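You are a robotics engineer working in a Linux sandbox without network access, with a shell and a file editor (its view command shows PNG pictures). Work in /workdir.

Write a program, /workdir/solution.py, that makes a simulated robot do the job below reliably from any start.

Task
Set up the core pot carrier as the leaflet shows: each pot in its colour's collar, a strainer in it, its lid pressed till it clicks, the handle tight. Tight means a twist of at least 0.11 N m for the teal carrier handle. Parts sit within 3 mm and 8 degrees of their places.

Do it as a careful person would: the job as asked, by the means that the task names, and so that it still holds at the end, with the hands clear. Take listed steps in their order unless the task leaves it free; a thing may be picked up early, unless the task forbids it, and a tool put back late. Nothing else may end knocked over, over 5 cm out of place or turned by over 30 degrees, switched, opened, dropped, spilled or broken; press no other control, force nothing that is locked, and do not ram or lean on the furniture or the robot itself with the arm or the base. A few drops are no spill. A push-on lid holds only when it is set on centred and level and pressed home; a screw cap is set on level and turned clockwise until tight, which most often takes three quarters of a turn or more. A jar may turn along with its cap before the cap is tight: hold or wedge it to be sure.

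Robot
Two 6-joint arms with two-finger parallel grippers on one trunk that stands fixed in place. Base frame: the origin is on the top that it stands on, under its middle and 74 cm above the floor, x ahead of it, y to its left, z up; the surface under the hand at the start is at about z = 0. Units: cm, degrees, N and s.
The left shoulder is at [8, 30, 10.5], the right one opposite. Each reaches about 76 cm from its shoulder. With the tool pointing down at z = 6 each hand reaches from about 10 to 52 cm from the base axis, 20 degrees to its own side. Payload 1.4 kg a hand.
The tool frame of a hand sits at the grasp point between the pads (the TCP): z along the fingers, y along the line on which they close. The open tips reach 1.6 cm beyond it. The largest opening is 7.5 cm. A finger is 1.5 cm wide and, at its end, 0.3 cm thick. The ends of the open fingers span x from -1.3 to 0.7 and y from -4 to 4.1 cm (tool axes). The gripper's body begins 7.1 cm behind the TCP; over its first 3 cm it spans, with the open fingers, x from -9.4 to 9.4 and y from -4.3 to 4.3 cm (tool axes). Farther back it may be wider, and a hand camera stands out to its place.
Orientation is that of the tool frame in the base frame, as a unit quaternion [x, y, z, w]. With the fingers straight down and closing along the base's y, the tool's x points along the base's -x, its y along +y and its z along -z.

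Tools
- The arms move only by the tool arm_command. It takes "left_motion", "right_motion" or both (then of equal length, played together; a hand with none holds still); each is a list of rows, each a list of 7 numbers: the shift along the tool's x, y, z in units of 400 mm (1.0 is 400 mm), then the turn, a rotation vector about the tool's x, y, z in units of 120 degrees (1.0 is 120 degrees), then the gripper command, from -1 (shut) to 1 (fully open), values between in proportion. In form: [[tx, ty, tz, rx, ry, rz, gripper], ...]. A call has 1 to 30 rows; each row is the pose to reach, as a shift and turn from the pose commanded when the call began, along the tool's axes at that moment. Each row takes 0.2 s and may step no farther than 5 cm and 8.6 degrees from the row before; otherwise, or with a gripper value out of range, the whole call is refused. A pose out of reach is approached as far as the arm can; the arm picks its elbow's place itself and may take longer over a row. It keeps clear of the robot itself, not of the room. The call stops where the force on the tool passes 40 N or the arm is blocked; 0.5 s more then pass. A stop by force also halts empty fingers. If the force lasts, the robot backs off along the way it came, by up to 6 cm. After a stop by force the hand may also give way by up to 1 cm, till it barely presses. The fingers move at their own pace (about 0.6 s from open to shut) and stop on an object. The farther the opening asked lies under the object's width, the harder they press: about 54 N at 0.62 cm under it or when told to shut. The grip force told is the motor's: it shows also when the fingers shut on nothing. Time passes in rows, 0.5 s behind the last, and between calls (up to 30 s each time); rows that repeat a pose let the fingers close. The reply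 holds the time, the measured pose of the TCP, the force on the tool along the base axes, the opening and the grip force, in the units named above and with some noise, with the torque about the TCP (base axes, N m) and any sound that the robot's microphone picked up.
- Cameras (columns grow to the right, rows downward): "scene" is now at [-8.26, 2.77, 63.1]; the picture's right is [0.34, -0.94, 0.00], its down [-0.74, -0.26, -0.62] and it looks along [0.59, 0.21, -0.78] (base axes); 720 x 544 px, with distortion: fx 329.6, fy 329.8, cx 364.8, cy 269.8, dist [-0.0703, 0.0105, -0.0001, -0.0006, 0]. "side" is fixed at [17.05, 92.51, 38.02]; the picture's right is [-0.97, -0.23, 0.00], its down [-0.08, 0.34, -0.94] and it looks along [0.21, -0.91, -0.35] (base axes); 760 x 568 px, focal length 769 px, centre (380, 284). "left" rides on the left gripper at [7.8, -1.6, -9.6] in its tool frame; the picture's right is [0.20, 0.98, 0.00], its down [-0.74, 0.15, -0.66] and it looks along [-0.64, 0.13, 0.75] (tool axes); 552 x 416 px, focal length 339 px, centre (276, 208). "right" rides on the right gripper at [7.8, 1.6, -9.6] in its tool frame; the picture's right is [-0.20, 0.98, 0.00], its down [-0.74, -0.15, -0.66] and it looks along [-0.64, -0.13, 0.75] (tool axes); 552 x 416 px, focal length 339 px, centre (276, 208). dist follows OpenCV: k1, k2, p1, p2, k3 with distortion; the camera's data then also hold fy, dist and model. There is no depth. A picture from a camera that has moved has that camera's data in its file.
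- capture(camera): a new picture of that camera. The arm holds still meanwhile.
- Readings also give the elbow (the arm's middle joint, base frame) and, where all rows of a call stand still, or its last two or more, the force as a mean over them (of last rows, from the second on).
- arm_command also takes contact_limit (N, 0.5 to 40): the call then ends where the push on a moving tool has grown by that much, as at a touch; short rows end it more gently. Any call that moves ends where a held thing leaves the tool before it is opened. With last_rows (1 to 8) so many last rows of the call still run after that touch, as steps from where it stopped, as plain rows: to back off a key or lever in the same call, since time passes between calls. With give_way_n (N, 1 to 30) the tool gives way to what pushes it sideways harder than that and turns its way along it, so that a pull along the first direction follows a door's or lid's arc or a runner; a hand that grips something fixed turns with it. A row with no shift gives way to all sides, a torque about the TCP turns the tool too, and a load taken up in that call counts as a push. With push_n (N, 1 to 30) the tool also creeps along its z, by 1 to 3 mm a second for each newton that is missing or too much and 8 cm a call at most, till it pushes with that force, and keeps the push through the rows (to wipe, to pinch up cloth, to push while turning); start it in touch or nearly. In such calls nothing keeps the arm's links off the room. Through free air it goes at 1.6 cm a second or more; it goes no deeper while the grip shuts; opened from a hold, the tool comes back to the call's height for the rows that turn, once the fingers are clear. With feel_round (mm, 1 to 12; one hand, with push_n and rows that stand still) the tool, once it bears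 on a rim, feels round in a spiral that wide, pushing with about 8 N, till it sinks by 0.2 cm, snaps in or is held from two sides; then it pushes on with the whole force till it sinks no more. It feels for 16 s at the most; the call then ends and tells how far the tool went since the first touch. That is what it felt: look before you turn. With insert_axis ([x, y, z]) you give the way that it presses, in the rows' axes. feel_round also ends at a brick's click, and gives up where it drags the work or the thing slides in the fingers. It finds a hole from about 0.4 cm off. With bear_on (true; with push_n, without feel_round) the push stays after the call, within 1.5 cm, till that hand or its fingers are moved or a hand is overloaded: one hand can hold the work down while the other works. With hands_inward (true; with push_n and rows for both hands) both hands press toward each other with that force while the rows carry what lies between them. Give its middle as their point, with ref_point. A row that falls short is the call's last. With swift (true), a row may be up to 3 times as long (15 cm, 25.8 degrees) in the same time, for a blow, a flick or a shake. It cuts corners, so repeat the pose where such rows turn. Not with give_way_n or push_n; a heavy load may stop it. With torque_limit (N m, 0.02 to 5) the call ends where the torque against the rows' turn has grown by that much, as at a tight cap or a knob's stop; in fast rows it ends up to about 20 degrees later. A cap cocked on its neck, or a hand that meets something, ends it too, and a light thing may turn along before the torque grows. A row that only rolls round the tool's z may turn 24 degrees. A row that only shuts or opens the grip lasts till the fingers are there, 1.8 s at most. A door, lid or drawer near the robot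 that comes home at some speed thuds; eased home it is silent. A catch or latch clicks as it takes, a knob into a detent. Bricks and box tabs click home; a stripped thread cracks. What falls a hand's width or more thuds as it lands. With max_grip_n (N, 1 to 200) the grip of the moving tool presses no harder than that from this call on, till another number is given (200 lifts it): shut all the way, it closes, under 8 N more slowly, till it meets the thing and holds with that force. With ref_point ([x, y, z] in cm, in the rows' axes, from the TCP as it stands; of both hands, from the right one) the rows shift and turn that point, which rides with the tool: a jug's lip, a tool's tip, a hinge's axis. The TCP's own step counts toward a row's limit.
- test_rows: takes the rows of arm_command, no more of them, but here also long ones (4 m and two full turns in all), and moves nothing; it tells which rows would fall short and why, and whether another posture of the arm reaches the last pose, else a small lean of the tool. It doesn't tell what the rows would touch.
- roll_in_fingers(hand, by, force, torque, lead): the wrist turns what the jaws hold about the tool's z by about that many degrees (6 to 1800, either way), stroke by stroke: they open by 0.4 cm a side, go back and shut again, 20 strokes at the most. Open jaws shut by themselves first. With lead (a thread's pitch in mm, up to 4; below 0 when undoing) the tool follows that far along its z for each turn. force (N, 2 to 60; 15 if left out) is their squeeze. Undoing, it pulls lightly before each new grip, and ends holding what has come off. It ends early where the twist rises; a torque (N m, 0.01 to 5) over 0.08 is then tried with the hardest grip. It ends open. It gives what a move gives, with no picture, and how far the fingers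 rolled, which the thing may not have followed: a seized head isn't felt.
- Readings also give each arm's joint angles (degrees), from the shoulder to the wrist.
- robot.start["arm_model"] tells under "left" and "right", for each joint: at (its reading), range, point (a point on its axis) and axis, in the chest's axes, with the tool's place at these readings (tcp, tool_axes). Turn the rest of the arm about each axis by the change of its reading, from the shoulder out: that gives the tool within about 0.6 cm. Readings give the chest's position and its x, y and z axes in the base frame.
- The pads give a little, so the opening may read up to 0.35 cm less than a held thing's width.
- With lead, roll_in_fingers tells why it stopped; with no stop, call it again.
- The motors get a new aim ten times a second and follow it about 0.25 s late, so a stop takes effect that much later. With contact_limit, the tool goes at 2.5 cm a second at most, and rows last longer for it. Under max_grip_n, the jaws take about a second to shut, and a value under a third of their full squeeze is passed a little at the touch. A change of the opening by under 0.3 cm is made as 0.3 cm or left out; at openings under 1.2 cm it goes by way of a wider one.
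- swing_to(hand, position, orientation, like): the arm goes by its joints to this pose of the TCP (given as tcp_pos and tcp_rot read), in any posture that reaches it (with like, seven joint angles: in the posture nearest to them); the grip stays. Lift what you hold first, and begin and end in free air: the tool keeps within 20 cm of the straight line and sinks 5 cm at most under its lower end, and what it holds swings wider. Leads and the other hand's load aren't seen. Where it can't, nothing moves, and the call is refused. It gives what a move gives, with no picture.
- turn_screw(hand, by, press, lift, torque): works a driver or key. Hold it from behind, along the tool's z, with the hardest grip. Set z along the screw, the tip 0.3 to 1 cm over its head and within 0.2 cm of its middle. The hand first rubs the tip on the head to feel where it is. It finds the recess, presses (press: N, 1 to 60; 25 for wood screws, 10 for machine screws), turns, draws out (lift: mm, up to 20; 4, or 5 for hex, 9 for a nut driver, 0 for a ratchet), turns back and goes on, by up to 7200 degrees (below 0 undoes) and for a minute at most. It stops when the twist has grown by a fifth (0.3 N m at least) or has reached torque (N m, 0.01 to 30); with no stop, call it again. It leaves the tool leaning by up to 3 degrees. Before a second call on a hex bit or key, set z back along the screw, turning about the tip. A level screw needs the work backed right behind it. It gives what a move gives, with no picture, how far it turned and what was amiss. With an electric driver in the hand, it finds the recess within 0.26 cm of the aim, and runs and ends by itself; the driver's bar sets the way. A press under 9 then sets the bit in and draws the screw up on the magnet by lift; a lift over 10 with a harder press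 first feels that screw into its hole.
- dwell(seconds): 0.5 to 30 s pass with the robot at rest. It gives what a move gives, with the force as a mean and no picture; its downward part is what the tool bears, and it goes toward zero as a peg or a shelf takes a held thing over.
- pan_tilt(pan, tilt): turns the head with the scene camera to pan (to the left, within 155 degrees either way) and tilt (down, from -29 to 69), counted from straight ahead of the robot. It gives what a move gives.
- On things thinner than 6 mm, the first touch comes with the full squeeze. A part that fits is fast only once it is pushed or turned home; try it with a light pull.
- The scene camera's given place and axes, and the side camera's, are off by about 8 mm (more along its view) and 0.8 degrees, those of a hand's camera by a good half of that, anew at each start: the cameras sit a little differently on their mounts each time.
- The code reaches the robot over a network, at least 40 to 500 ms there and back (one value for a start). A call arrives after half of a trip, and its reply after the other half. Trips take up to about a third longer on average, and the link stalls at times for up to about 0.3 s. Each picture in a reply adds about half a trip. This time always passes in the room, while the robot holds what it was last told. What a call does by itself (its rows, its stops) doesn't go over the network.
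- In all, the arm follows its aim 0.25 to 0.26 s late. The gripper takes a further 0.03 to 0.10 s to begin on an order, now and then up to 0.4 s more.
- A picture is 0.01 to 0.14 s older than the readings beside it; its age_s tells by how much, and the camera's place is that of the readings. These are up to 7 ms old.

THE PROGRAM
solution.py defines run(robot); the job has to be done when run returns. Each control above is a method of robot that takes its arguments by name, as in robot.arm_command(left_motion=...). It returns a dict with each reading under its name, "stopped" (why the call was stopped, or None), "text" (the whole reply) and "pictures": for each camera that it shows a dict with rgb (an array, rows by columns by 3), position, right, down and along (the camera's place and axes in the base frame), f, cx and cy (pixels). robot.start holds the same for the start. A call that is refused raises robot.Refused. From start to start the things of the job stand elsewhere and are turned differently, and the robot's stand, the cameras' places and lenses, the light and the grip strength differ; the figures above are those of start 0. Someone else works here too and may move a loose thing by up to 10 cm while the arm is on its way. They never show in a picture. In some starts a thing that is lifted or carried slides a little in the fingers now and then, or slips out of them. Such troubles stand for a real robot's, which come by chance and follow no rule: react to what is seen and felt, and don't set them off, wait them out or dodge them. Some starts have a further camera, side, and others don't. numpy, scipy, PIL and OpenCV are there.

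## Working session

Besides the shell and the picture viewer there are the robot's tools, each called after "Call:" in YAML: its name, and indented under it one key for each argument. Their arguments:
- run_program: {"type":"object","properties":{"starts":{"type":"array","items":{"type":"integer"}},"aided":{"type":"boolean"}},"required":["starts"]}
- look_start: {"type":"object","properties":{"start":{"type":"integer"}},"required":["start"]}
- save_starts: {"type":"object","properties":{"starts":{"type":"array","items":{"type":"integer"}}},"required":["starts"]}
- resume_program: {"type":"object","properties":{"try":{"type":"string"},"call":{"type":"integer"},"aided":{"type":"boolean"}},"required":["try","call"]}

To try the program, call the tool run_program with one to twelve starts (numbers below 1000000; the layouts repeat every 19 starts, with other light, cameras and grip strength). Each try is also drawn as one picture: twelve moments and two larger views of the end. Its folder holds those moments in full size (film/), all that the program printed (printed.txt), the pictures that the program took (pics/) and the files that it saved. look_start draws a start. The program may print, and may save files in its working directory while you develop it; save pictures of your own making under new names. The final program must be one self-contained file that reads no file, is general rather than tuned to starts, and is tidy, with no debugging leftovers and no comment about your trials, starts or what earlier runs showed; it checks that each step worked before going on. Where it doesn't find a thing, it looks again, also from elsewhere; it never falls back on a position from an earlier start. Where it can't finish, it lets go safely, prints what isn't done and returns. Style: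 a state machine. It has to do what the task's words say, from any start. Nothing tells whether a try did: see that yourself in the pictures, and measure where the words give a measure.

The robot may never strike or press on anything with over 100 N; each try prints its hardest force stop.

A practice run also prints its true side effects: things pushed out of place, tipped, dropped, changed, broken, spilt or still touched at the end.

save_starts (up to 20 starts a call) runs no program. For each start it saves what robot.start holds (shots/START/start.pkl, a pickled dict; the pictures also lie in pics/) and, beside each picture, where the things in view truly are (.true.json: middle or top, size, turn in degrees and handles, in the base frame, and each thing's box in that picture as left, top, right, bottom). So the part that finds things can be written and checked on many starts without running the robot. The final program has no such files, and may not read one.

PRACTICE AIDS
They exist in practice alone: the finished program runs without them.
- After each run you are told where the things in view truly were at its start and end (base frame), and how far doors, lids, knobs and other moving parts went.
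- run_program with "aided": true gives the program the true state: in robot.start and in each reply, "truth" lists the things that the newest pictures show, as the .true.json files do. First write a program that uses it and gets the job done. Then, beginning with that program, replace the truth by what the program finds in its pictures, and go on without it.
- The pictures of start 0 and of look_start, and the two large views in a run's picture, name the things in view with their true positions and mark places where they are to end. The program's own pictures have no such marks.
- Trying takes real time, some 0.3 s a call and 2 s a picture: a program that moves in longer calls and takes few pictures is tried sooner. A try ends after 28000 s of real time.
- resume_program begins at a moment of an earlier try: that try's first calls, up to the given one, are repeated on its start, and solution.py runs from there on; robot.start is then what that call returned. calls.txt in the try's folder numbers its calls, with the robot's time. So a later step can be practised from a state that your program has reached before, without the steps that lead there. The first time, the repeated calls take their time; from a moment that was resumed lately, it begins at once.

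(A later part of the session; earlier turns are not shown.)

View /workdir/start0/pics/000_scene.png

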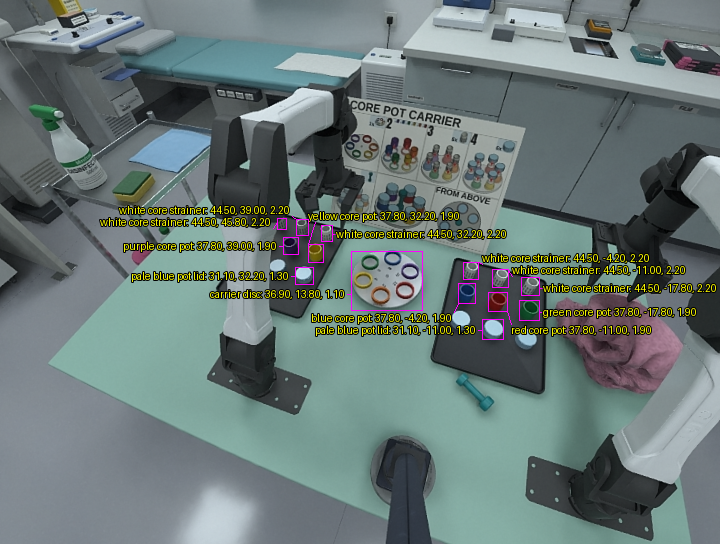

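```bash
cd /workdir && cat dev/base.py dev/lib.py dev/fake.py dev/t14.py dev/replay.py dev/mkstate.py; ls runs runs/008* ; head -c 1500 tmp/layouts.txt
```

```text
import numpy as np, cv2, pickle, json
from scipy.spatial.transform import Rotation as Rot
from scipy.optimize import least_squares
from scipy.ndimage import map_coordinates
np.set_printoptions(precision=3,suppress=True,linewidth=170)
def camRT(p):
    R=np.array([p['right'],p['down'],p['along']],float).T
    u,s,vt=np.linalg.svd(R); return u@vt, np.array(p['position'],float)
def proj(p,R,t,X):
    c=(np.asarray(X)-t)@R
    x=c[...,0]/c[...,2]; y=c[...,1]/c[...,2]
    if 'dist' in p:
        k1,k2,p1,p2,k3=p['dist']; r2=x*x+y*y; s=1+r2*(k1+r2*(k2+r2*k3))
        x,y=x*s+2*p1*x*y+p2*(r2+2*x*x), y*s+p1*(r2+2*y*y)+2*p2*x*y
    return np.stack([p['f']*x+p['cx'],p.get('fy',p['f'])*y+p['cy']],-1)
def circ(c,r,z,n=48,a0=0):
    a=a0+np.arange(n)*2*np.pi/n
    return np.stack([c[0]+r*np.cos(a),c[1]+r*np.sin(a),np.full(n,z)],1)
def show(rgb,pts,f,s=2,g=0.75,crop=None):
    im=(255*(rgb[...,::-1]/255.)**g).astype(np.uint8)
    im=cv2.resize(im,None,fx=s,fy=s,interpolation=cv2.INTER_CUBIC)
    cols=[(0,0,255),(0,255,0),(255,0,0),(0,255,255),(255,0,255),(255,255,0)]
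    for k,P in enumerate(pts):
        for u,v in np.asarray(P).reshape(-1,2):
            if abs(u)<5000 and abs(v)<5000: cv2.circle(im,(int(round((u+.5)*s-.5)),int(round((v+.5)*s-.5))),1,cols[k%6],-1)
    if crop: im=im[crop[1]*s:crop[3]*s,crop[0]*s:crop[2]*s]
    if f: cv2.imwrite(f,im)
    return im
import glob as _g
for _f in sorted(_g.glob('/workdir/src/[a-y]_*.py')): exec(compile(open(_f).read(),_f,'exec'))
import pickle, json, time
from base import show
np.set_printoptions(precision=3,suppress=True,linewidth=170)
def campose(p):
    u,s,vt=np.linalg.svd(np.array([p['right'],p['down'],p['along']],float).T); return Pose(u@vt,p['position'])
def toolpose(rd,side): return Pose(Rotation.from_quat(rd[side+'_tcp_rot']).as_matrix(),rd[side+'_tcp_pos'])
def drawfit(view,rgb,items,s=1,screens=()):
    return show(rgb,[visible_edges(view,d,p,screens)[1] for d,p in items],None,s)
def sheet(ims,f,cols=3):
    ims=list(ims)
    while len(ims)%cols: ims.append(ims[0]*0)
    cv2.imwrite(f,np.vstack([np.hstack(ims[i:i+cols]) for i in range(0,len(ims),cols)]))
def plot(series,title='',w=330,h=260):
    im=np.full((h,w,3),255,np.uint8); X=np.concatenate([s[0] for s in series]); Y=np.concatenate([s[1] for s in series])
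    x0,x1,y0,y1=X.min(),X.max()+1e-9,Y.min(),Y.max()+1e-9; f=lambda x,y:(int(8+(x-x0)/(x1-x0)*(w-16)),int(h-18-(y-y0)/(y1-y0)*(h-40)))
    cv2.line(im,f(x0,0),f(x1,0),(200,200,200)); cv2.line(im,f(0,y0),f(0,y1),(200,200,200))
    for (x,y),c in zip(series,[(0,0,220),(200,0,0),(0,150,0),(0,0,0),(200,0,200),(0,160,200)]):
        for a,b in zip(x,y): cv2.circle(im,f(a,b),2,c,-1)
    cv2.putText(im,'%s y %.2f..%.2f'%(title,y0,y1),(4,13),0,0.42,(0,0,0)); cv2.putText(im,'x %.2f..%.2f'%(x0,x1),(4,h-4),0,0.42,(0,0,0)); cv2.rectangle(im,(0,0),(w-1,h-1),(0,0,0)); return im
# dry run: ideal kinematics, start pictures reused
import sys; sys.path.insert(0,'/workdir/dev')
from lib import *
for i in range(19):
    d=pickle.load(open(f'/workdir/shots/{i}/start.pkl','rb'))
    class Rb: start=d
    J=Job(Rb); B=J.bench; v=B.view(d['pictures']['scene'],B.scene); B.chart(v); B.sweep(v)
    for a in B.arms: a.park=J.planner.parking(a)
    out=[]; t=time.time()
    for a in B.arms:
        out.append('%s park %.0f'%(a.side[0],a.park[0])+' vp '+','.join(str(P and int(np.linalg.norm((P@a.mount).p-B.disc.middle()))) for P in [J.planner.viewpoint(a,B.disc.middle(),**h) for h in (dict(distance=30, lowest=15), dict(roll=55, lean=5), dict(roll=-55, lean=25))]))
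    for k,q in enumerate(B.parts):
        if q.known:
            berth=q.colour or COLOURS[k%6]; foot=J.seat_of(q.kind,berth,LET_GO[q.kind]); m=J.planner.seating(q,q.pose().p,berth,foot)
            s='%s%.1f/%d'%(m.arm.side[0],m.cost,angle_between(m.take.hand.axis,-UP)+.5) if m else '-'
            if not m or m.cost>4.5:
                m=J.planner.relay(q,berth,foot); s+='[%s%.1f]'%(m.arm.side[0],m.cost) if m else '[XX]'
            out.append(s)
    print(i,' '.join(out),'%.1fs'%(time.time()-t))
# handle detection in the start pictures + dry planning of the handle's moves
import sys; sys.path.insert(0,'/workdir/dev')
from lib import *
ims=[]
for i in range(19):
    d=pickle.load(open(f'/workdir/shots/{i}/start.pkl','rb'))
    class Rb: start=d
    B=Bench(Rb); P=Planner(B); v=B.view(d['pictures']['scene'],B.scene); B.chart(v); t=time.time(); B.sweep(v); H=B.parts[-1]
    for a in B.arms: a.park=P.parking(a)
    print(i,'r disc %.0f'%min(span(a.chain.base,B.disc.pose().p) for a in B.arms),H.known,H.middle().round(1),'yaw %.0f tilt %.0f'%(bearing(H.pose().axis),H.tilt),end=' ')
    if not H.known: print(); continue
    c=np.clip(v.project(H.middle()).astype(int),40,(680,504)); ims.append(show(d['pictures']['scene']['rgb'],[visible_edges(v,H.drums,H.pose(),())[1]],None,3,crop=(c[0]-40,c[1]-40,c[0]+40,c[1]+40)))
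    for k,q in enumerate(B.parts[:-1]):
        q.put(B.disc,upright(at_height(collar_offset(COLOURS[k%6]),SEAT[q.kind])),FIXED); q.berth=COLOURS[k%6]
    H0=H.pose()
    for flip in (0,1):
        H.local=H0 if not flip else Pose(H0.R@about(0,180),H0((0,0,7.2))); t=time.time()
        for n in range(4):
            m=P.next_move(H,'middle',at_height(B.disc.pose().p,1.3))
            if not m: print('XX',end=''); break
            print('%s%.1f(%d/%d r%d)'%(m.arm.side[0],m.cost,angle_between(m.take.hand.axis,-UP)+.5,angle_between(m.leave.hand.axis,-UP)+.5,span(m.leave.part.p,m.arm.chain.base)),end='')
            if m.berth: print('s%d'%m.leave.stroke,end=''); break
            H.local=m.leave.part
        print(' %.1fs |'%(time.time()-t),end=' ')
    print()
sheet(ims,'/workdir/tmp/a.png',7)
# replays a recorded run through the present code; hooks: fn(job, view, picno)
from lib import *
import lib, glob, os
class End(BaseException): pass
def load(run):
    L=pickle.load(open(f'/workdir/runs/{run}/log.pkl','rb'))
    files=[f for f in sorted(glob.glob(f'/workdir/runs/{run}/pics/*.png'),key=lambda f:int(os.path.basename(f).split('_')[0])) if not os.path.basename(f).startswith('000')]
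    k=0
    for c,kw,r in L[1:]:
        if isinstance(r,dict):
            for cam,p in r['pictures'].items(): p['file']=files[k]; assert cam in files[k],(cam,files[k]); k+=1; p['no']=k
    return L
def rgb(p): return cv2.imread(p['file'])[...,::-1].copy()
class Robot:
    class Refused(Exception): pass
    def __init__(s,run,stop=10**9): s.L=load(run); s.start=s.L[0][2]; s.k=0; s.stop=stop
    def __getattr__(s,name):
        def f(**kw):
            s.k+=1
            if s.k>=len(s.L) or s.k>s.stop: raise End('log end')
            c,k0,r=s.L[s.k]
            if c!=name or k0.get('camera')!=kw.get('camera') or (('left_motion' in k0)!=('left_motion' in kw)): raise End('diverged at %d: %s vs %s'%(s.k,c,name))
            if isinstance(r,str): raise s.Refused(r)
            r=dict(r); r['pictures']={c:dict(p,rgb=rgb(p)) for c,p in r['pictures'].items()}; s.last=r
            return r
        return f
def replay(run,stop=10**9,own=True,patch=None):
    """own: use the run's own solution.py; gives the namespace, with SNAP[picno]=(view, poses)"""
    ns={'NOTES':'/workdir/tmp/replay.txt'}
    src=open(f'/workdir/runs/{run}/solution.py').read() if own else '\n'.join(open(f).read() for f in sorted(glob.glob('/workdir/src/[a-y]_*.py')))+open('/workdir/dev/z_debug.py').read()
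    exec(compile(src,'sol','exec'),ns)
    if patch: patch(ns)
    rb=Robot(run,stop); ns['RB']=rb; ns['run'](rb); return ns
def snapshots(run):
    """state of the belief just before the call after each picture"""
    out=[]
    def patch(ns):
        old=ns['Link'].call; look=ns['Bench'].look; cur={}
        def lk(self,camera,*a,**k):
            v=look(self,camera,*a,**k); cur.update(b=self,cam=camera,p=ns['RB'].L[ns['RB'].k][2]['pictures'][camera.name],truth=ns['RB'].last.get('truth')); return v
        def call(self,control,**kw):
            if cur:
                b=cur['b']; P=lambda q:(q.R,q.p); arm=cur['cam'].parent
                out.append(dict(pic=cur['p'],truth=cur['truth'],cam=P(cur['cam'].pose()),name=cur['cam'].name,gains=cur['cam'].balance.gains,arms=[(a.true,a.opening,a.angles) for a in b.arms],
                  things=[(t.kind,t.colour,t.berth,'held' if t.parent in b.arms else 'seated' if t.parent else 'loose',P(t.pose())) for t in b.parts+[b.disc] if t.known])); cur.clear()
            return old(self,control,**kw)
        ns['Link'].call=call; ns['Bench'].look=lk
    replay(run,patch=patch); pickle.dump(out,open(f'/workdir/runs/{run}/snap.pkl','wb')); return out
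if __name__=='__main__':
    import sys
    print(len(snapshots(sys.argv[1]))); print(open('/workdir/tmp/replay.txt').read()[-300:])
# python mkstate.py RUN CALL -> runs/RUN/ck_CALL.bin : the job as it stands just before the call after CALL
import sys; sys.path.insert(0,'/workdir/dev')
from replay import *
run,stop=sys.argv[1],int(sys.argv[2])
def patch(ns):
    s=open('/workdir/dev/z_debug.py').read(); exec(s[s.index('# ---- checkpoints'):],ns)
ns=replay(run,stop,patch=patch)
open(f'/workdir/runs/{run}/ck_{stop}.bin','wb').write(ns['_dumps'](ns['_S']['job'])); print(open('/workdir/tmp/replay.txt').read()[-300:])
runs:
002_start15
003_start0
004_start1
004_start13
004_start6
004_start8
005_start0
006_start1
007_start1
008_start0
008_start1
009_start1
010_start1
010_start2
010_start3
010_start4

runs/008_start0:
calls.txt
film
film.png
log.pkl
notes.txt
pics
printed.txt
snap.pkl
solution.py

runs/008_start1:
calls.txt
ck_414.bin
film
film.png
log.pkl
notes.txt
pics
printed.txt
snap.pkl
solution.py
--- 0 4
   blue core pot [37.8, -4.2, 1.9] [3.2, 3.2, 3.0] -90.0 0 [0.4, 3.4] 
   carrier disc [36.9, 13.8, 1.1] [16.4, 16.4, 2.2] 153.0 0 [0.0, 2.2] 
   green core pot [37.8, -17.8, 1.9] [3.2, 3.2, 3.0] -90.0 0 [0.4, 3.4] 
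   orange core pot [37.8, 45.8, 1.9] [3.2, 3.2, 3.0] -90.0 0 [0.4, 3.4] 
   pale blue pot lid [31.1, -11.0, 1.3] [3.8, 3.8, 1.8] -90.0 0 [0.4, 2.2] 
   pale blue pot lid [31.1, 32.2, 1.3] [3.8, 3.8, 1.8] -90.0 0 [0.4, 2.2] 
   pale blue pot lid [31.1, 45.8, 1.3] [3.8, 3.8, 1.8] -90.0 0 [0.4, 2.2] 
   purple core pot [37.8, 39.0, 1.9] [3.2, 3.2, 3.0] -90.0 0 [0.4, 3.4] 
   red core pot [37.8, -11.0, 1.9] [3.2, 3.2, 3.0] -90.0 0 [0.4, 3.4] 
   white core strainer [44.5, -17.8, 2.2] [2.6, 2.6, 3.5] -90.0 0 [0.4, 3.9] 
   white core strainer [44.5, -11.0, 2.2] [2.6, 2.6, 3.5] -90.0 0 [0.4, 3.9] 
   white core strainer [44.5, -4.2, 2.2] [2.6, 2.6, 3.5] -90.0 0 [0.4, 3.9] 
   white core strainer [44.5, 32.2, 2.2] [2.6, 2.6, 3.5] -90.0 0 [0.4, 3.9] 
   white core strainer [44.5, 39.0, 2.2] [2.6, 2.6, 3.5] -90.0 0 [0.4, 3.9] 
   white core strainer [44.5, 45.8, 2.2] [2.6, 2.6, 3.5] -90.0 0 [0.4, 3.9] 
   yellow core pot [37.8, 32.2, 1.9] [3.2, 3.2, 3.0] -90.0 0 [0.4, 3.4] 
--- 1 4
   blue core pot [37.8, -34.2, 1.9] [3.2, 3.2, 3.0] -90.0 0 [0.4, 3.4] 
   carrier disc [30.6, -17.3, 1.1] [16.4, 16.4, 2.2] -90.0 0 [0.0, 2.2] 
   green core pot [37.8, -47.8, 1.9] [3.2, 3.2, 3.0] -90.0 0 [0.4, 3.4] 
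   orange core pot [37.7, 16.4, 1.9] [3.2, 3.2, 3.0] -84.0 0 [0.4, 3.4
```

```bash
cd /workdir && ls runs/00[2-5]*/pics | head -80; cat runs/008_start1/notes.txt | sed -n 1,140p | cut -c1-230
```

```text
runs/002_start15/pics:
000_left.json
000_left.png
000_right.json
000_right.png
000_scene.json
000_scene.png
000_side.json
000_side.png

runs/003_start0/pics:
000_left.json
000_left.png
000_right.json
000_right.png
000_scene.json
000_scene.png
000_side.json
000_side.png
002_left.json
002_left.png
004_left.json
004_left.png
007_left.json
007_left.png
009_left.json
009_left.png
011_left.json
011_left.png
014_left.json
014_left.png
016_right.json
016_right.png
018_right.json
018_right.png
021_right.json
021_right.png
023_right.json
023_right.png
024_scene.json
024_scene.png
025_side.json
025_side.png

runs/004_start1/pics:
000_left.json
000_left.png
000_right.json
000_right.png
000_scene.json
000_scene.png
000_side.json
000_side.png
007_scene.json
007_scene.png
009_scene.json
009_scene.png
011_scene.json
011_scene.png
015_right.json
015_right.png
017_right.json
017_right.png
019_right.json
019_right.png
021_right.json
021_right.png
024_right.json
024_right.png
026_right.json
026_right.png
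028_right.json
028_right.png
030_right.json
030_right.png
033_right.json
033_right.png
035_right.json
035_right.png
037_right.json
SURVEY t0
  #1 t2.6 arm l n1 [38.9  29.59 13.24] F [ 2.4  0.4 -1. ] Tz 0.03 w 7.49 g 0.1  
  #2 t4.0 arm l n4 [33.98 29.77 20.25] F [2.2 0.3 2.4] Tz 0.03 w 7.49 g 0.1  
  #3 t4.9 arm r n1 [ 39.22 -29.57  13.91] F [ 7.5 -0.6  3.3] Tz 0.03 w 7.49 g 0.0  
  #4 t6.5 arm r n4 [ 33.87 -29.78  20.27] F [4.1 1.  4. ] Tz -0.05 w 7.49 g 0.0  
  #5 t7.8 arm l n3 [32.84 37.75 20.03] F [ 3.2 -0.1  2.9] Tz 0.07 w 7.49 g 0.0  
  #6 t10.9 arm r n12 [ 14.76 -56.63  20.21] F [ 2.  -1.9  2.8] Tz -0.11 w 7.49 g 0.0  
  #7 t12.1 pan r n0 [ 14.75 -56.64  20.2 ] F [0.9 0.2 0.9] Tz -0.01 w 7.49 g 0.0  
  #8 t13.3 dwe r n0 [ 14.75 -56.64  20.2 ] F [ 0.6 -0.6  0.4] Tz -0.02 w 7.49 g 0.0  
  #9 pic 1 scene
   cpu 3.4
CALIBRATE t13
  #10 t19.1 arm l n16 [23.95 -6.32 15.09] F [-0.3  0.1  0.8] Tz 0.1 w 7.49 g 0.0  
  #11 pic 2 left
      ok  disc sup 0.89/718 chi 4 step [ 0.32  1.59 -1.4 ] [ 2.   2.5 -0.1] at [ 30.45 -17.61   0.  ] tilt 0.0
  #12 t22.1 arm l n8 [32.41 -8.87 12.  ] F [-0.4 -0.2 -0.6] Tz 0.02 w 7.49 g 0.0  
  #13 pic 3 left
      ok  disc sup 0.90/720 chi 1 step [-0.15 -0.11 -0.03] [0.2 0.1 0. ] at [ 30.6  -17.74   0.  ] tilt 0.0
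  #14 t26.3 arm l n16 [ 21.85 -15.46  12.09] F [-0.4  1.8 -1.5] Tz -0.04 w 7.49 g 0.1  
  #15 pic 4 left
      ok  disc sup 0.91/725 chi 9 step [-0.19 -0.    0.25] [-0.1  0.3 -0.2] at [ 30.76 -17.78   0.  ] tilt 0.0
  #16 t31.2 arm l n18 [32.76 37.62 20.27] F [-2.1 -0.6 -2.2] Tz -0.02 w 7.49 g 0.1  
  #17 t35.3 arm r n17 [ 20.64 -21.5   15.12] F [1.5 0.8 0.2] Tz 0.0 w 7.49 g 0.0  
  #18 pic 5 right
      ok  disc sup 0.94/681 chi 1 step [-0.55  0.14 -0.52] [-0.2  0.9 -0.4] at [ 30.72 -17.77   0.  ] tilt 0.0
  #19 t38.3 arm r n9 [ 24.5  -14.46  11.85] F [ 0.6 -0.8 -0.5] Tz 0.06 w 7.49 g 0.0  
  #20 pic 6 right
      ok  disc sup 0.96/630 chi 3 step [0.11 0.2  0.04] [ 0.3 -0.2  0. ] at [ 30.77 -17.74   0.  ] tilt 0.0
  #21 t42.2 arm r n14 [ 25.13 -25.08  12.08] F [ 0.   0.1 -0.3] Tz -0.02 w 7.49 g 0.1  
  #22 pic 7 right
      ok  disc sup 0.92/720 chi 5 step [-0.12 -0.28  0.04] [-0.1  0.3 -0.3] at [ 30.55 -17.86   0.  ] tilt 0.0
    left [-1.58  0.04 -0.75 -1.6  -1.44 -0.75] [0.05 0.06 1.18 1.92] [0.2  0.75 1.34 0.38 0.1  0.34] mount [ 0.4   0.09 -0.  ] 3
    right [-0.99 -0.63 -0.08  0.77 -0.23 -1.51] [ 0.1  -0.    0.01  1.83] [0.31 0.51 1.17 0.19 0.15 0.42] mount [ 0.01 -0.2  -0.2 ] 3
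   known ['handle']
CHOOSE t42
APPROACH t42 blue pot right -> blue cost 1.1 take [ -9.  11. 110. 168.   0.   1.] lean 12 leave [ 38.   2. 109. 168.  -0.  -2.]
  #23 t45.9 arm r n12 [ 37.09 -34.48   7.39] F [-2.5 -0.1  0.3] Tz 0.0 w 5.0 g 0.0  
  #24 pic 8 right
      ok  blue pot sup 0.87/138 chi 2 step [-0.03 -0.05 -0.16] [-0.6 -0.7  0. ] at [ 37.65 -34.9    0.4 ] tilt 0.0
GRASP t46
  #25 t48.0 arm r n5 [ 37.45 -34.95   3.77] F [0.5 0.  0.8] Tz 0.01 w 5.0 g 0.1  
  #26 pic 9 right
      ok  blue pot sup 0.80/140 chi 1 step [ 0.03  0.02 -0.07] [-0.4 -0.6  0. ] at [ 37.7  -34.88   0.4 ] tilt 0.0
  #27 t50.5 arm r n2 [ 37.45 -35.05   3.54] F [-0.1  0.3 -0.2] Tz -0.02 w 3.1 g 10.0  
  #28 t51.8 arm r n3 [ 37.44 -35.13   7.2 ] F [-2.4  0.  -2. ] Tz -0.02 w 3.1 g 9.2  
SEAT t52
  #29 t54.2 arm r n9 [ 28.   -13.1    8.18] F [1.7 1.9 0.4] Tz -0.05 w 3.1 g 9.4  
  #30 pic 10 right
      ok  disc sup 0.96/402 chi 3 step [-0.06  0.12  0.06] [ 0.1 -0.   0.1] at [ 30.58 -17.8    0.01] tilt 0.0
      ok  blue pot sup 0.75/87 chi 2 step [ 0.09  0.05 -0.08] [ 0.4 -0.9  0. ] at [ 28.11 -13.14   5.01] tilt 0.6 loc [ 0.46 -0.    3.1 ] miss [ 0.26 -0.22]
  #31 t56.0 arm r n4 [ 27.71 -12.93   6.55] F [ 0.6 -0.8  2. ] Tz 0.03 w 3.1 g 9.7  
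  #32 pic 11 right
      ok  disc sup 0.95/375 chi 1 step [-0.03  0.05  0.02] [0.1 0.  0. ] at [ 30.56 -17.81   0.01] tilt 0.0
      ok  blue pot sup 0.76/87 chi 1 step [ 0.08  0.05 -0.08] [ 0.3 -0.6  0. ] at [ 27.86 -12.91   3.39] tilt 0.7 loc [ 0.45 -0.01  3.11] miss [0.03 0.02]
  #33 t57.4 arm r n2 [ 27.69 -13.     5.8 ] F [ 1.3 -0.7  0.5] Tz -0.01 w 3.1 g 9.4  
  #34 pic 12 right
      ok  disc sup 0.93/353 chi 1 step [-0.01  0.02  0.03] [ 0.1  0.  -0. ] at [ 30.56 -17.82   0.01] tilt 0.0
      ok  blue pot sup 0.76/87 chi 1 step [ 0.09  0.05 -0.09] [ 0.2 -0.5  0. ] at [ 27.76 -12.96   2.64] tilt 0.2 loc [ 0.45 -0.01  3.11] miss [-0.07 -0.03]
  #35 t58.8 arm r n2 [ 27.77 -12.94   5.61] F [ 0.   0.  -0.7] Tz 0.03 w 3.1 g 9.4  
  #36 pic 13 right
      ok  disc sup 0.92/348 chi 3 step [-0.01 -0.03  0.01] [ 0.   0.1 -0.1] at [ 30.56 -17.82   0.01] tilt 0.0
      ok  blue pot sup 0.77/87 chi 1 step [ 0.08  0.05 -0.09] [ 0.1 -0.4  0. ] at [ 27.85 -12.87   2.45] tilt 0.1 loc [ 0.44 -0.01  3.12] miss [0.02 0.06]
  #37 t60.2 arm r n2 [ 27.76 -12.92   5.58] F [0.6 0.7 0.4] Tz -0.06 w 3.1 g 9.9  
  #38 pic 14 right
      ok  disc sup 0.91/347 chi 8 step [ 0.04 -0.06  0.03] [ 0.   0.  -0.1] at [ 30.57 -17.81   0.01] tilt 0.0
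      ok  blue pot sup 0.72/87 chi 1 step [ 0.08  0.04 -0.09] [ 0.1 -0.4  0. ] at [ 27.82 -12.83   2.42] tilt 0.1 loc [ 0.44 -0.01  3.12] miss [-0.02  0.1 ]
  #39 t61.9 arm r n4 [ 27.75 -12.99   4.52] F [0.3 0.6 2.1] Tz 0.0 w 3.1 g 9.5  
  #40 pic 15 right
      ok  disc sup 0.86/327 chi 1 step [-0.01 -0.01  0.  ] [ 0.   0.1 -0.1] at [ 30.57 -17.82   0.01] tilt 0.0
      ok  blue pot sup 0.53/88 chi 0 step [-0.01 -0.    0.  ] [ 0.1 -0.3 -0. ] at [ 27.84 -12.93   1.37] tilt 0.1 loc [ 0.44 -0.01  3.12] miss [-0.   -0.01]
  #41 t63.5 arm r n2 [ 27.75 -12.98   4.52] F [-1.  -0.1  0.5] Tz 0.02 w 3.89 g 0.0  
  #42 t65.0 arm r n4 [ 27.65 -13.07   7.93] F [-0.1  0.  -0.7] Tz 0.03 w 3.89 g 0.1  
  #43 pic 16 right
      ok  disc sup 0.95/417 chi 1 step [-0.01  0.02  0.04] [ 0.1  0.  -0. ] at [ 30.57 -17.82   0.01] tilt 0.0
      ok  blue pot sup 0.89/112 chi 1 step [-0.09 -0.05  0.09] [ 0. -0.  0.] at [ 27.83 -12.93   1.29] tilt 0.0 loc [-2.82  4.84  1.29]
CHOOSE t65
APPROACH t65 red pot right -> red cost 1.2 take [-20.  15. 109. 168.  -0.  -0.] lean 12 leave [ 22.  12. 108. 168.   0.   2.]
  #44 t68.3 arm r n11 [ 37.03 -41.37   7.65] F [-1.   0.6 -0.7] Tz -0.01 w 5.0 g 0.0  
  #45 pic 17 right
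      ok  red pot sup 0.86/138 chi 2 step [-0.01  0.06 -0.05] [-1.  -0.6  0.1] at [ 37.52 -41.76   0.4 ] tilt 0.0
GRASP t68
  #46 t70.4 arm r n5 [ 37.15 -41.71   3.71] F [-0.3  1.4  0.6] Tz 0.01 w 5.0 g 0.0  
  #47 pic 18 right
      ok  red pot sup 0.83/140 chi 2 step [ 0.02 -0.01 -0.07] [-0.7 -0.4  0. ] at [ 37.53 -41.71   0.4 ] tilt 0.0
  #48 t72.9 arm r n2 [ 37.06 -41.66   3.48] F [ 0.1 -0.6 -0.7] Tz 0.02 w 3.1 g 10.4  
  #49 t74.2 arm r n3 [ 37.03 -41.66   7.12] F [-0.5  0.8 -0.9] Tz -0.01 w 3.1 g 10.1  
SEAT t74
  #50 t76.4 arm r n8 [ 35.88 -18.13   7.9 ] F [ 0.5 -0.5 -0.7] Tz 0.04 w 3.1 g 9.8  
  #51 pic 19 right
      ok  disc sup 0.94/250 chi 1 step [0.   0.01 0.04] [ 0. -0.  0.] at [ 30.58 -17.77   0.01] tilt 0.0
      ok  red pot sup 0.62/85 chi 2 step [ 0.09 -0.   -0.09] [-0.1 -1.   0. ] at [ 36.32 -18.03   4.8 ] tilt 0.6 loc [ 0.2  -0.01  3.11] miss [ 0.14 -0.17]
  #52 t78.2 arm r n4 [ 35.73 -17.97   6.74] F [ 0.3 -0.7  1.2] Tz 0.03 w 3.1 g 10.1  
  #53 pic 20 right
      ok  disc sup 0.90/258 chi 1 step [-0.04  0.01 -0.  ] [-0.   0.   0.1] at [ 30.57 -17.77   0.01] tilt 0.0
      ok  red pot sup 0.65/85 chi 2 step [ 0.11  0.02 -0.1 ] [-0.2 -0.7  0. ] at [ 36.18 -17.91   3.65] tilt 0.7 loc [ 0.19 -0.02  3.11] miss [ 0.01 -0.04]
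  #54 t79.8 arm r n3 [ 35.77 -18.03   5.59] F [-3.  -1.  -0.8] Tz -0.08 w 3.1 g 10.5  
  #55 pic 21 right
      ok  disc sup 0.88/267 chi 4 step [ 0.05 -0.05  0.02] [ 0.  -0.  -0.2] at [ 30.58 -17.77   0.01] tilt 0.0
      ok  red pot sup 0.67/85 chi 2 step [ 0.11  0.03 -0.1 ] [-0.2 -0.6  0. ] at [ 36.13 -17.92   2.5 ] tilt 0.2 loc [ 0.18 -0.02  3.12] miss [-0.05 -0.06]
  #56 t81.2 arm r n2 [ 35.74 -17.95   5.59] F [-0.8 -0.1  0.1] Tz 0.01 w 3.1 g 10.4  
  #57 pic 22 right
      ok  disc sup 0.89/266 chi 2 step [-0.04  0.04  0.01] [0.  0.  0.1] at [ 30.58 -17.78   0.01] tilt 0.0
      ok  red pot sup 0.69/84 chi 1 step [ 0.1   0.02 -0.1 ] [-0.2 -0.5  0. ] at [ 36.13 -17.9    2.51] tilt 0.3 loc [ 0.17 -0.02  3.13] miss [-0.04 -0.04]
  #58 t82.6 arm r n2 [ 35.94 -17.96   5.6 ] F [-0.5  0.4  0.5] Tz -0.03 w 3.1 g 10.4  
  #59 pic 23 right
      ok  disc sup 0.87/261 chi 2 step [-0.01 -0.02 -0.  ] [ 0.   0.  -0.1] at [ 30.58 -17.78   0.01] tilt 0.0
      ok  red pot sup 0.66/84 chi 1 step [ 0.1   0.02 -0.1 ] [-0.2 -0.4 -0. ] at [ 36.35 -17.81   2.47] tilt 0.5 loc [ 0.17 -0.02  3.13] miss [0.18 0.06]
  #60 t84.3 arm r n4 [ 35.87 -17.96   4.48] F [ 0.1 -0.1 -0.5] Tz -0.05 w 3.1 g 10.8  
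  #61 pic 24 right
      ok  disc sup 0.82/280 chi 1 step [ 0.02 -0.02  0.01] [-0.  -0.  -0.1] at [ 30.58 -17.78   0.01] tilt 0.0
      BAD red pot sup 0.50/84 chi 1 step [ 0.04  0.01 -0.05] [-0.3 -0.2 -0. ] at [ 36.22 -17.79   1.37] tilt 0.2 loc [ 0.17 -0.02  3.13] miss [0.04 0.07]
  #62 t85.7 arm r n2 [ 35.83 -17.9    4.47] F [1.1 0.2 1.6] Tz 0.03 w 3.89 g 0.0  
  #63 t87.2 arm r n4 [ 35.74 -18.     8.01] F [-2.9 -1.5 -0.8] Tz -0.04 w 3.89 g 0.0  
  #64 pic 25 right
      ok  disc sup 0.92/226 chi 0 step [-0.02 -0.02  0.02] [ 0.  0. -0.] at [ 30.58 -17.78   0.01] tilt 0.0
      ok  red pot sup 0.74/110 chi 0 step [-0.04  0.02 -0.02] [-0.3  0.1  0. ] at [ 36.17 -17.84   1.27] tilt 0.3 loc [5.59 0.03 1.25]
CHOOSE t87
APPROACH t87 green pot right -> green cost 1.1 take [-30.  21. 107. 169.  -4. -20.] lean 12 leave [ 33. -10. 108. 168.   1.   3.]
  #65 t90.5 arm r n11 [ 37.03 -48.36   7.61] F [ 2.7 -1.   0.6] Tz 0.02 w 5.0 g 0.1  
  #66 pic 26 right
      ok  green pot sup 0.86/138 chi 2 step [ 0.    0.08 -0.05] [-0.7 -0.7  0.1] at [ 37.42 -48.52   0.4 ] tilt 0.0
GRASP t90
  #67 t92.5 arm r n5 [ 37.15 -48.5    3.64] F [ 0.8 -0.6  0.8] Tz 0.02 w 5.0 g 0.0  
  #68 pic 27 right
      ok  green pot sup 0.80/140 chi 2 step [ 0.01  0.03 -0.04] [-0.7 -0.5  0. ] at [ 37.42 -48.51   0.4 ] tilt 0.0
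  #69 t95.0 arm r n2 [ 37.05 -48.44   3.33] F [-0.3  1.2  1. ] Tz -0.02 w 3.13 g 9.5  
  #70 t96.2 arm r n3 [ 37.01 -48.43   6.95] F [-1.2 -1.2 -1.4] Tz 0.0 w 3.13 g 9.1  
SEAT t96
  #71 t99.3 arm r n12 [ 24.62 -17.87   7.92] F [1.6 0.3 0.6] Tz 0.02 w 3.13 g 9.0  
  #72 pic 28 right
      ok  disc sup 0.95/399 chi 2 step [-0.05  0.08  0.05] [ 0.1 -0.   0.1] at [ 30.57 -17.77   0.01] tilt 0.0
      ok  green pot sup 0.70/83 chi 2 step [ 0.07  0.02 -0.05] [ 0.  -1.1  0. ] at [ 24.89 -17.76   4.96] tilt 0.3 loc [ 0.22 -0.    2.95] miss [-0.08 -0.06]
  #73 t101.1 arm r n4 [ 24.67 -17.9    6.25] F [-0.3 -0.1  1.4] Tz 0.0 w 3.13 g 9.5  
  #74 pic 29 right
      ok  disc sup 0.94/400 chi 8 step [ 0.06 -0.09  0.03] [ 0.  -0.  -0.2] at [ 30.58 -17.78   0.01] tilt 0.0
      ok  green pot sup 0.71/83 chi 2 step [ 0.09  0.04 -0.07] [-0.1 -0.9 -0. ] at [ 24.92 -17.69   3.3 ] tilt 0.6 loc [ 0.2  -0.01  2.96] miss [-0.06  0.  ]
  #75 t102.5 arm r n2 [ 24.78 -17.86   5.63] F [-0.8 -0.4  0.7] Tz 0.0 w 3.13 g 9.7  
  #76 pic 30 right
      ok  disc sup 0.94/385 chi 1 step [ 0.01 -0.03 -0.  ] [ 0.1  0.  -0.1] at [ 30.58 -17.78   0.01] tilt 0.0
      ok  green pot sup 0.68/83 chi 1 step [ 0.08  0.04 -0.07] [-0.1 -0.7 -0. ] at [ 25.07 -17.67   2.67] tilt 0.6 loc [ 0.19 -0.01  2.96] miss [0.09 0.02]
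```

```bash
cd /workdir && python -c "
import cv2,glob,numpy as np
best=[]
for f in glob.glob('runs/00[34]*/pics/*_left.png')+glob.glob('runs/00[34]*/pics/*_right.png')+glob.glob('shots/*/pics/*side.png'):
    im=cv2.imread(f); h=cv2.cvtColor(im,cv2.COLOR_BGR2HSV); 
    best.append((((h[...,1]<50)&(h[...,2]>150)).mean(),f))
best.sort(reverse=True); print(best[:10])
im=cv2.imread('shots/0/pics/000_scene.png') if glob.glob('shots/0/pics/000_scene.png') else None
print(glob.glob('shots/0/pics/*'))
"
```

```text
[(np.float64(0.5077341137123745), 'runs/004_start1/pics/042_right.png'), (np.float64(0.506048461823573), 'shots/17/pics/000_side.png'), (np.float64(0.4960371376811594), 'runs/004_start1/pics/000_left.png'), (np.float64(0.4919697603121516), 'runs/004_start6/pics/066_left.png'), (np.float64(0.48952672101449274), 'runs/004_start1/pics/047_right.png'), (np.float64(0.4782216764214047), 'runs/004_start1/pics/021_right.png'), (np.float64(0.47360994983277593), 'runs/004_start6/pics/054_left.png'), (np.float64(0.47256915412486067), 'runs/004_start1/pics/044_right.png'), (np.float64(0.4669688893534002), 'runs/004_start6/pics/035_left.png'), (np.float64(0.4594176769788183), 'runs/004_start1/pics/024_right.png')]
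['shots/0/pics/000_scene.png', 'shots/0/pics/000_left.json', 'shots/0/pics/000_left.png', 'shots/0/pics/000_side.true.json', 'shots/0/pics/000_scene.json', 'shots/0/pics/000_scene.true.json', 'shots/0/pics/000_right.true.json', 'shots/0/pics/000_right.png', 'shots/0/pics/000_left.true.json', 'shots/0/pics/000_side.json', 'shots/0/pics/000_right.json', 'shots/0/pics/000_side.png']
```

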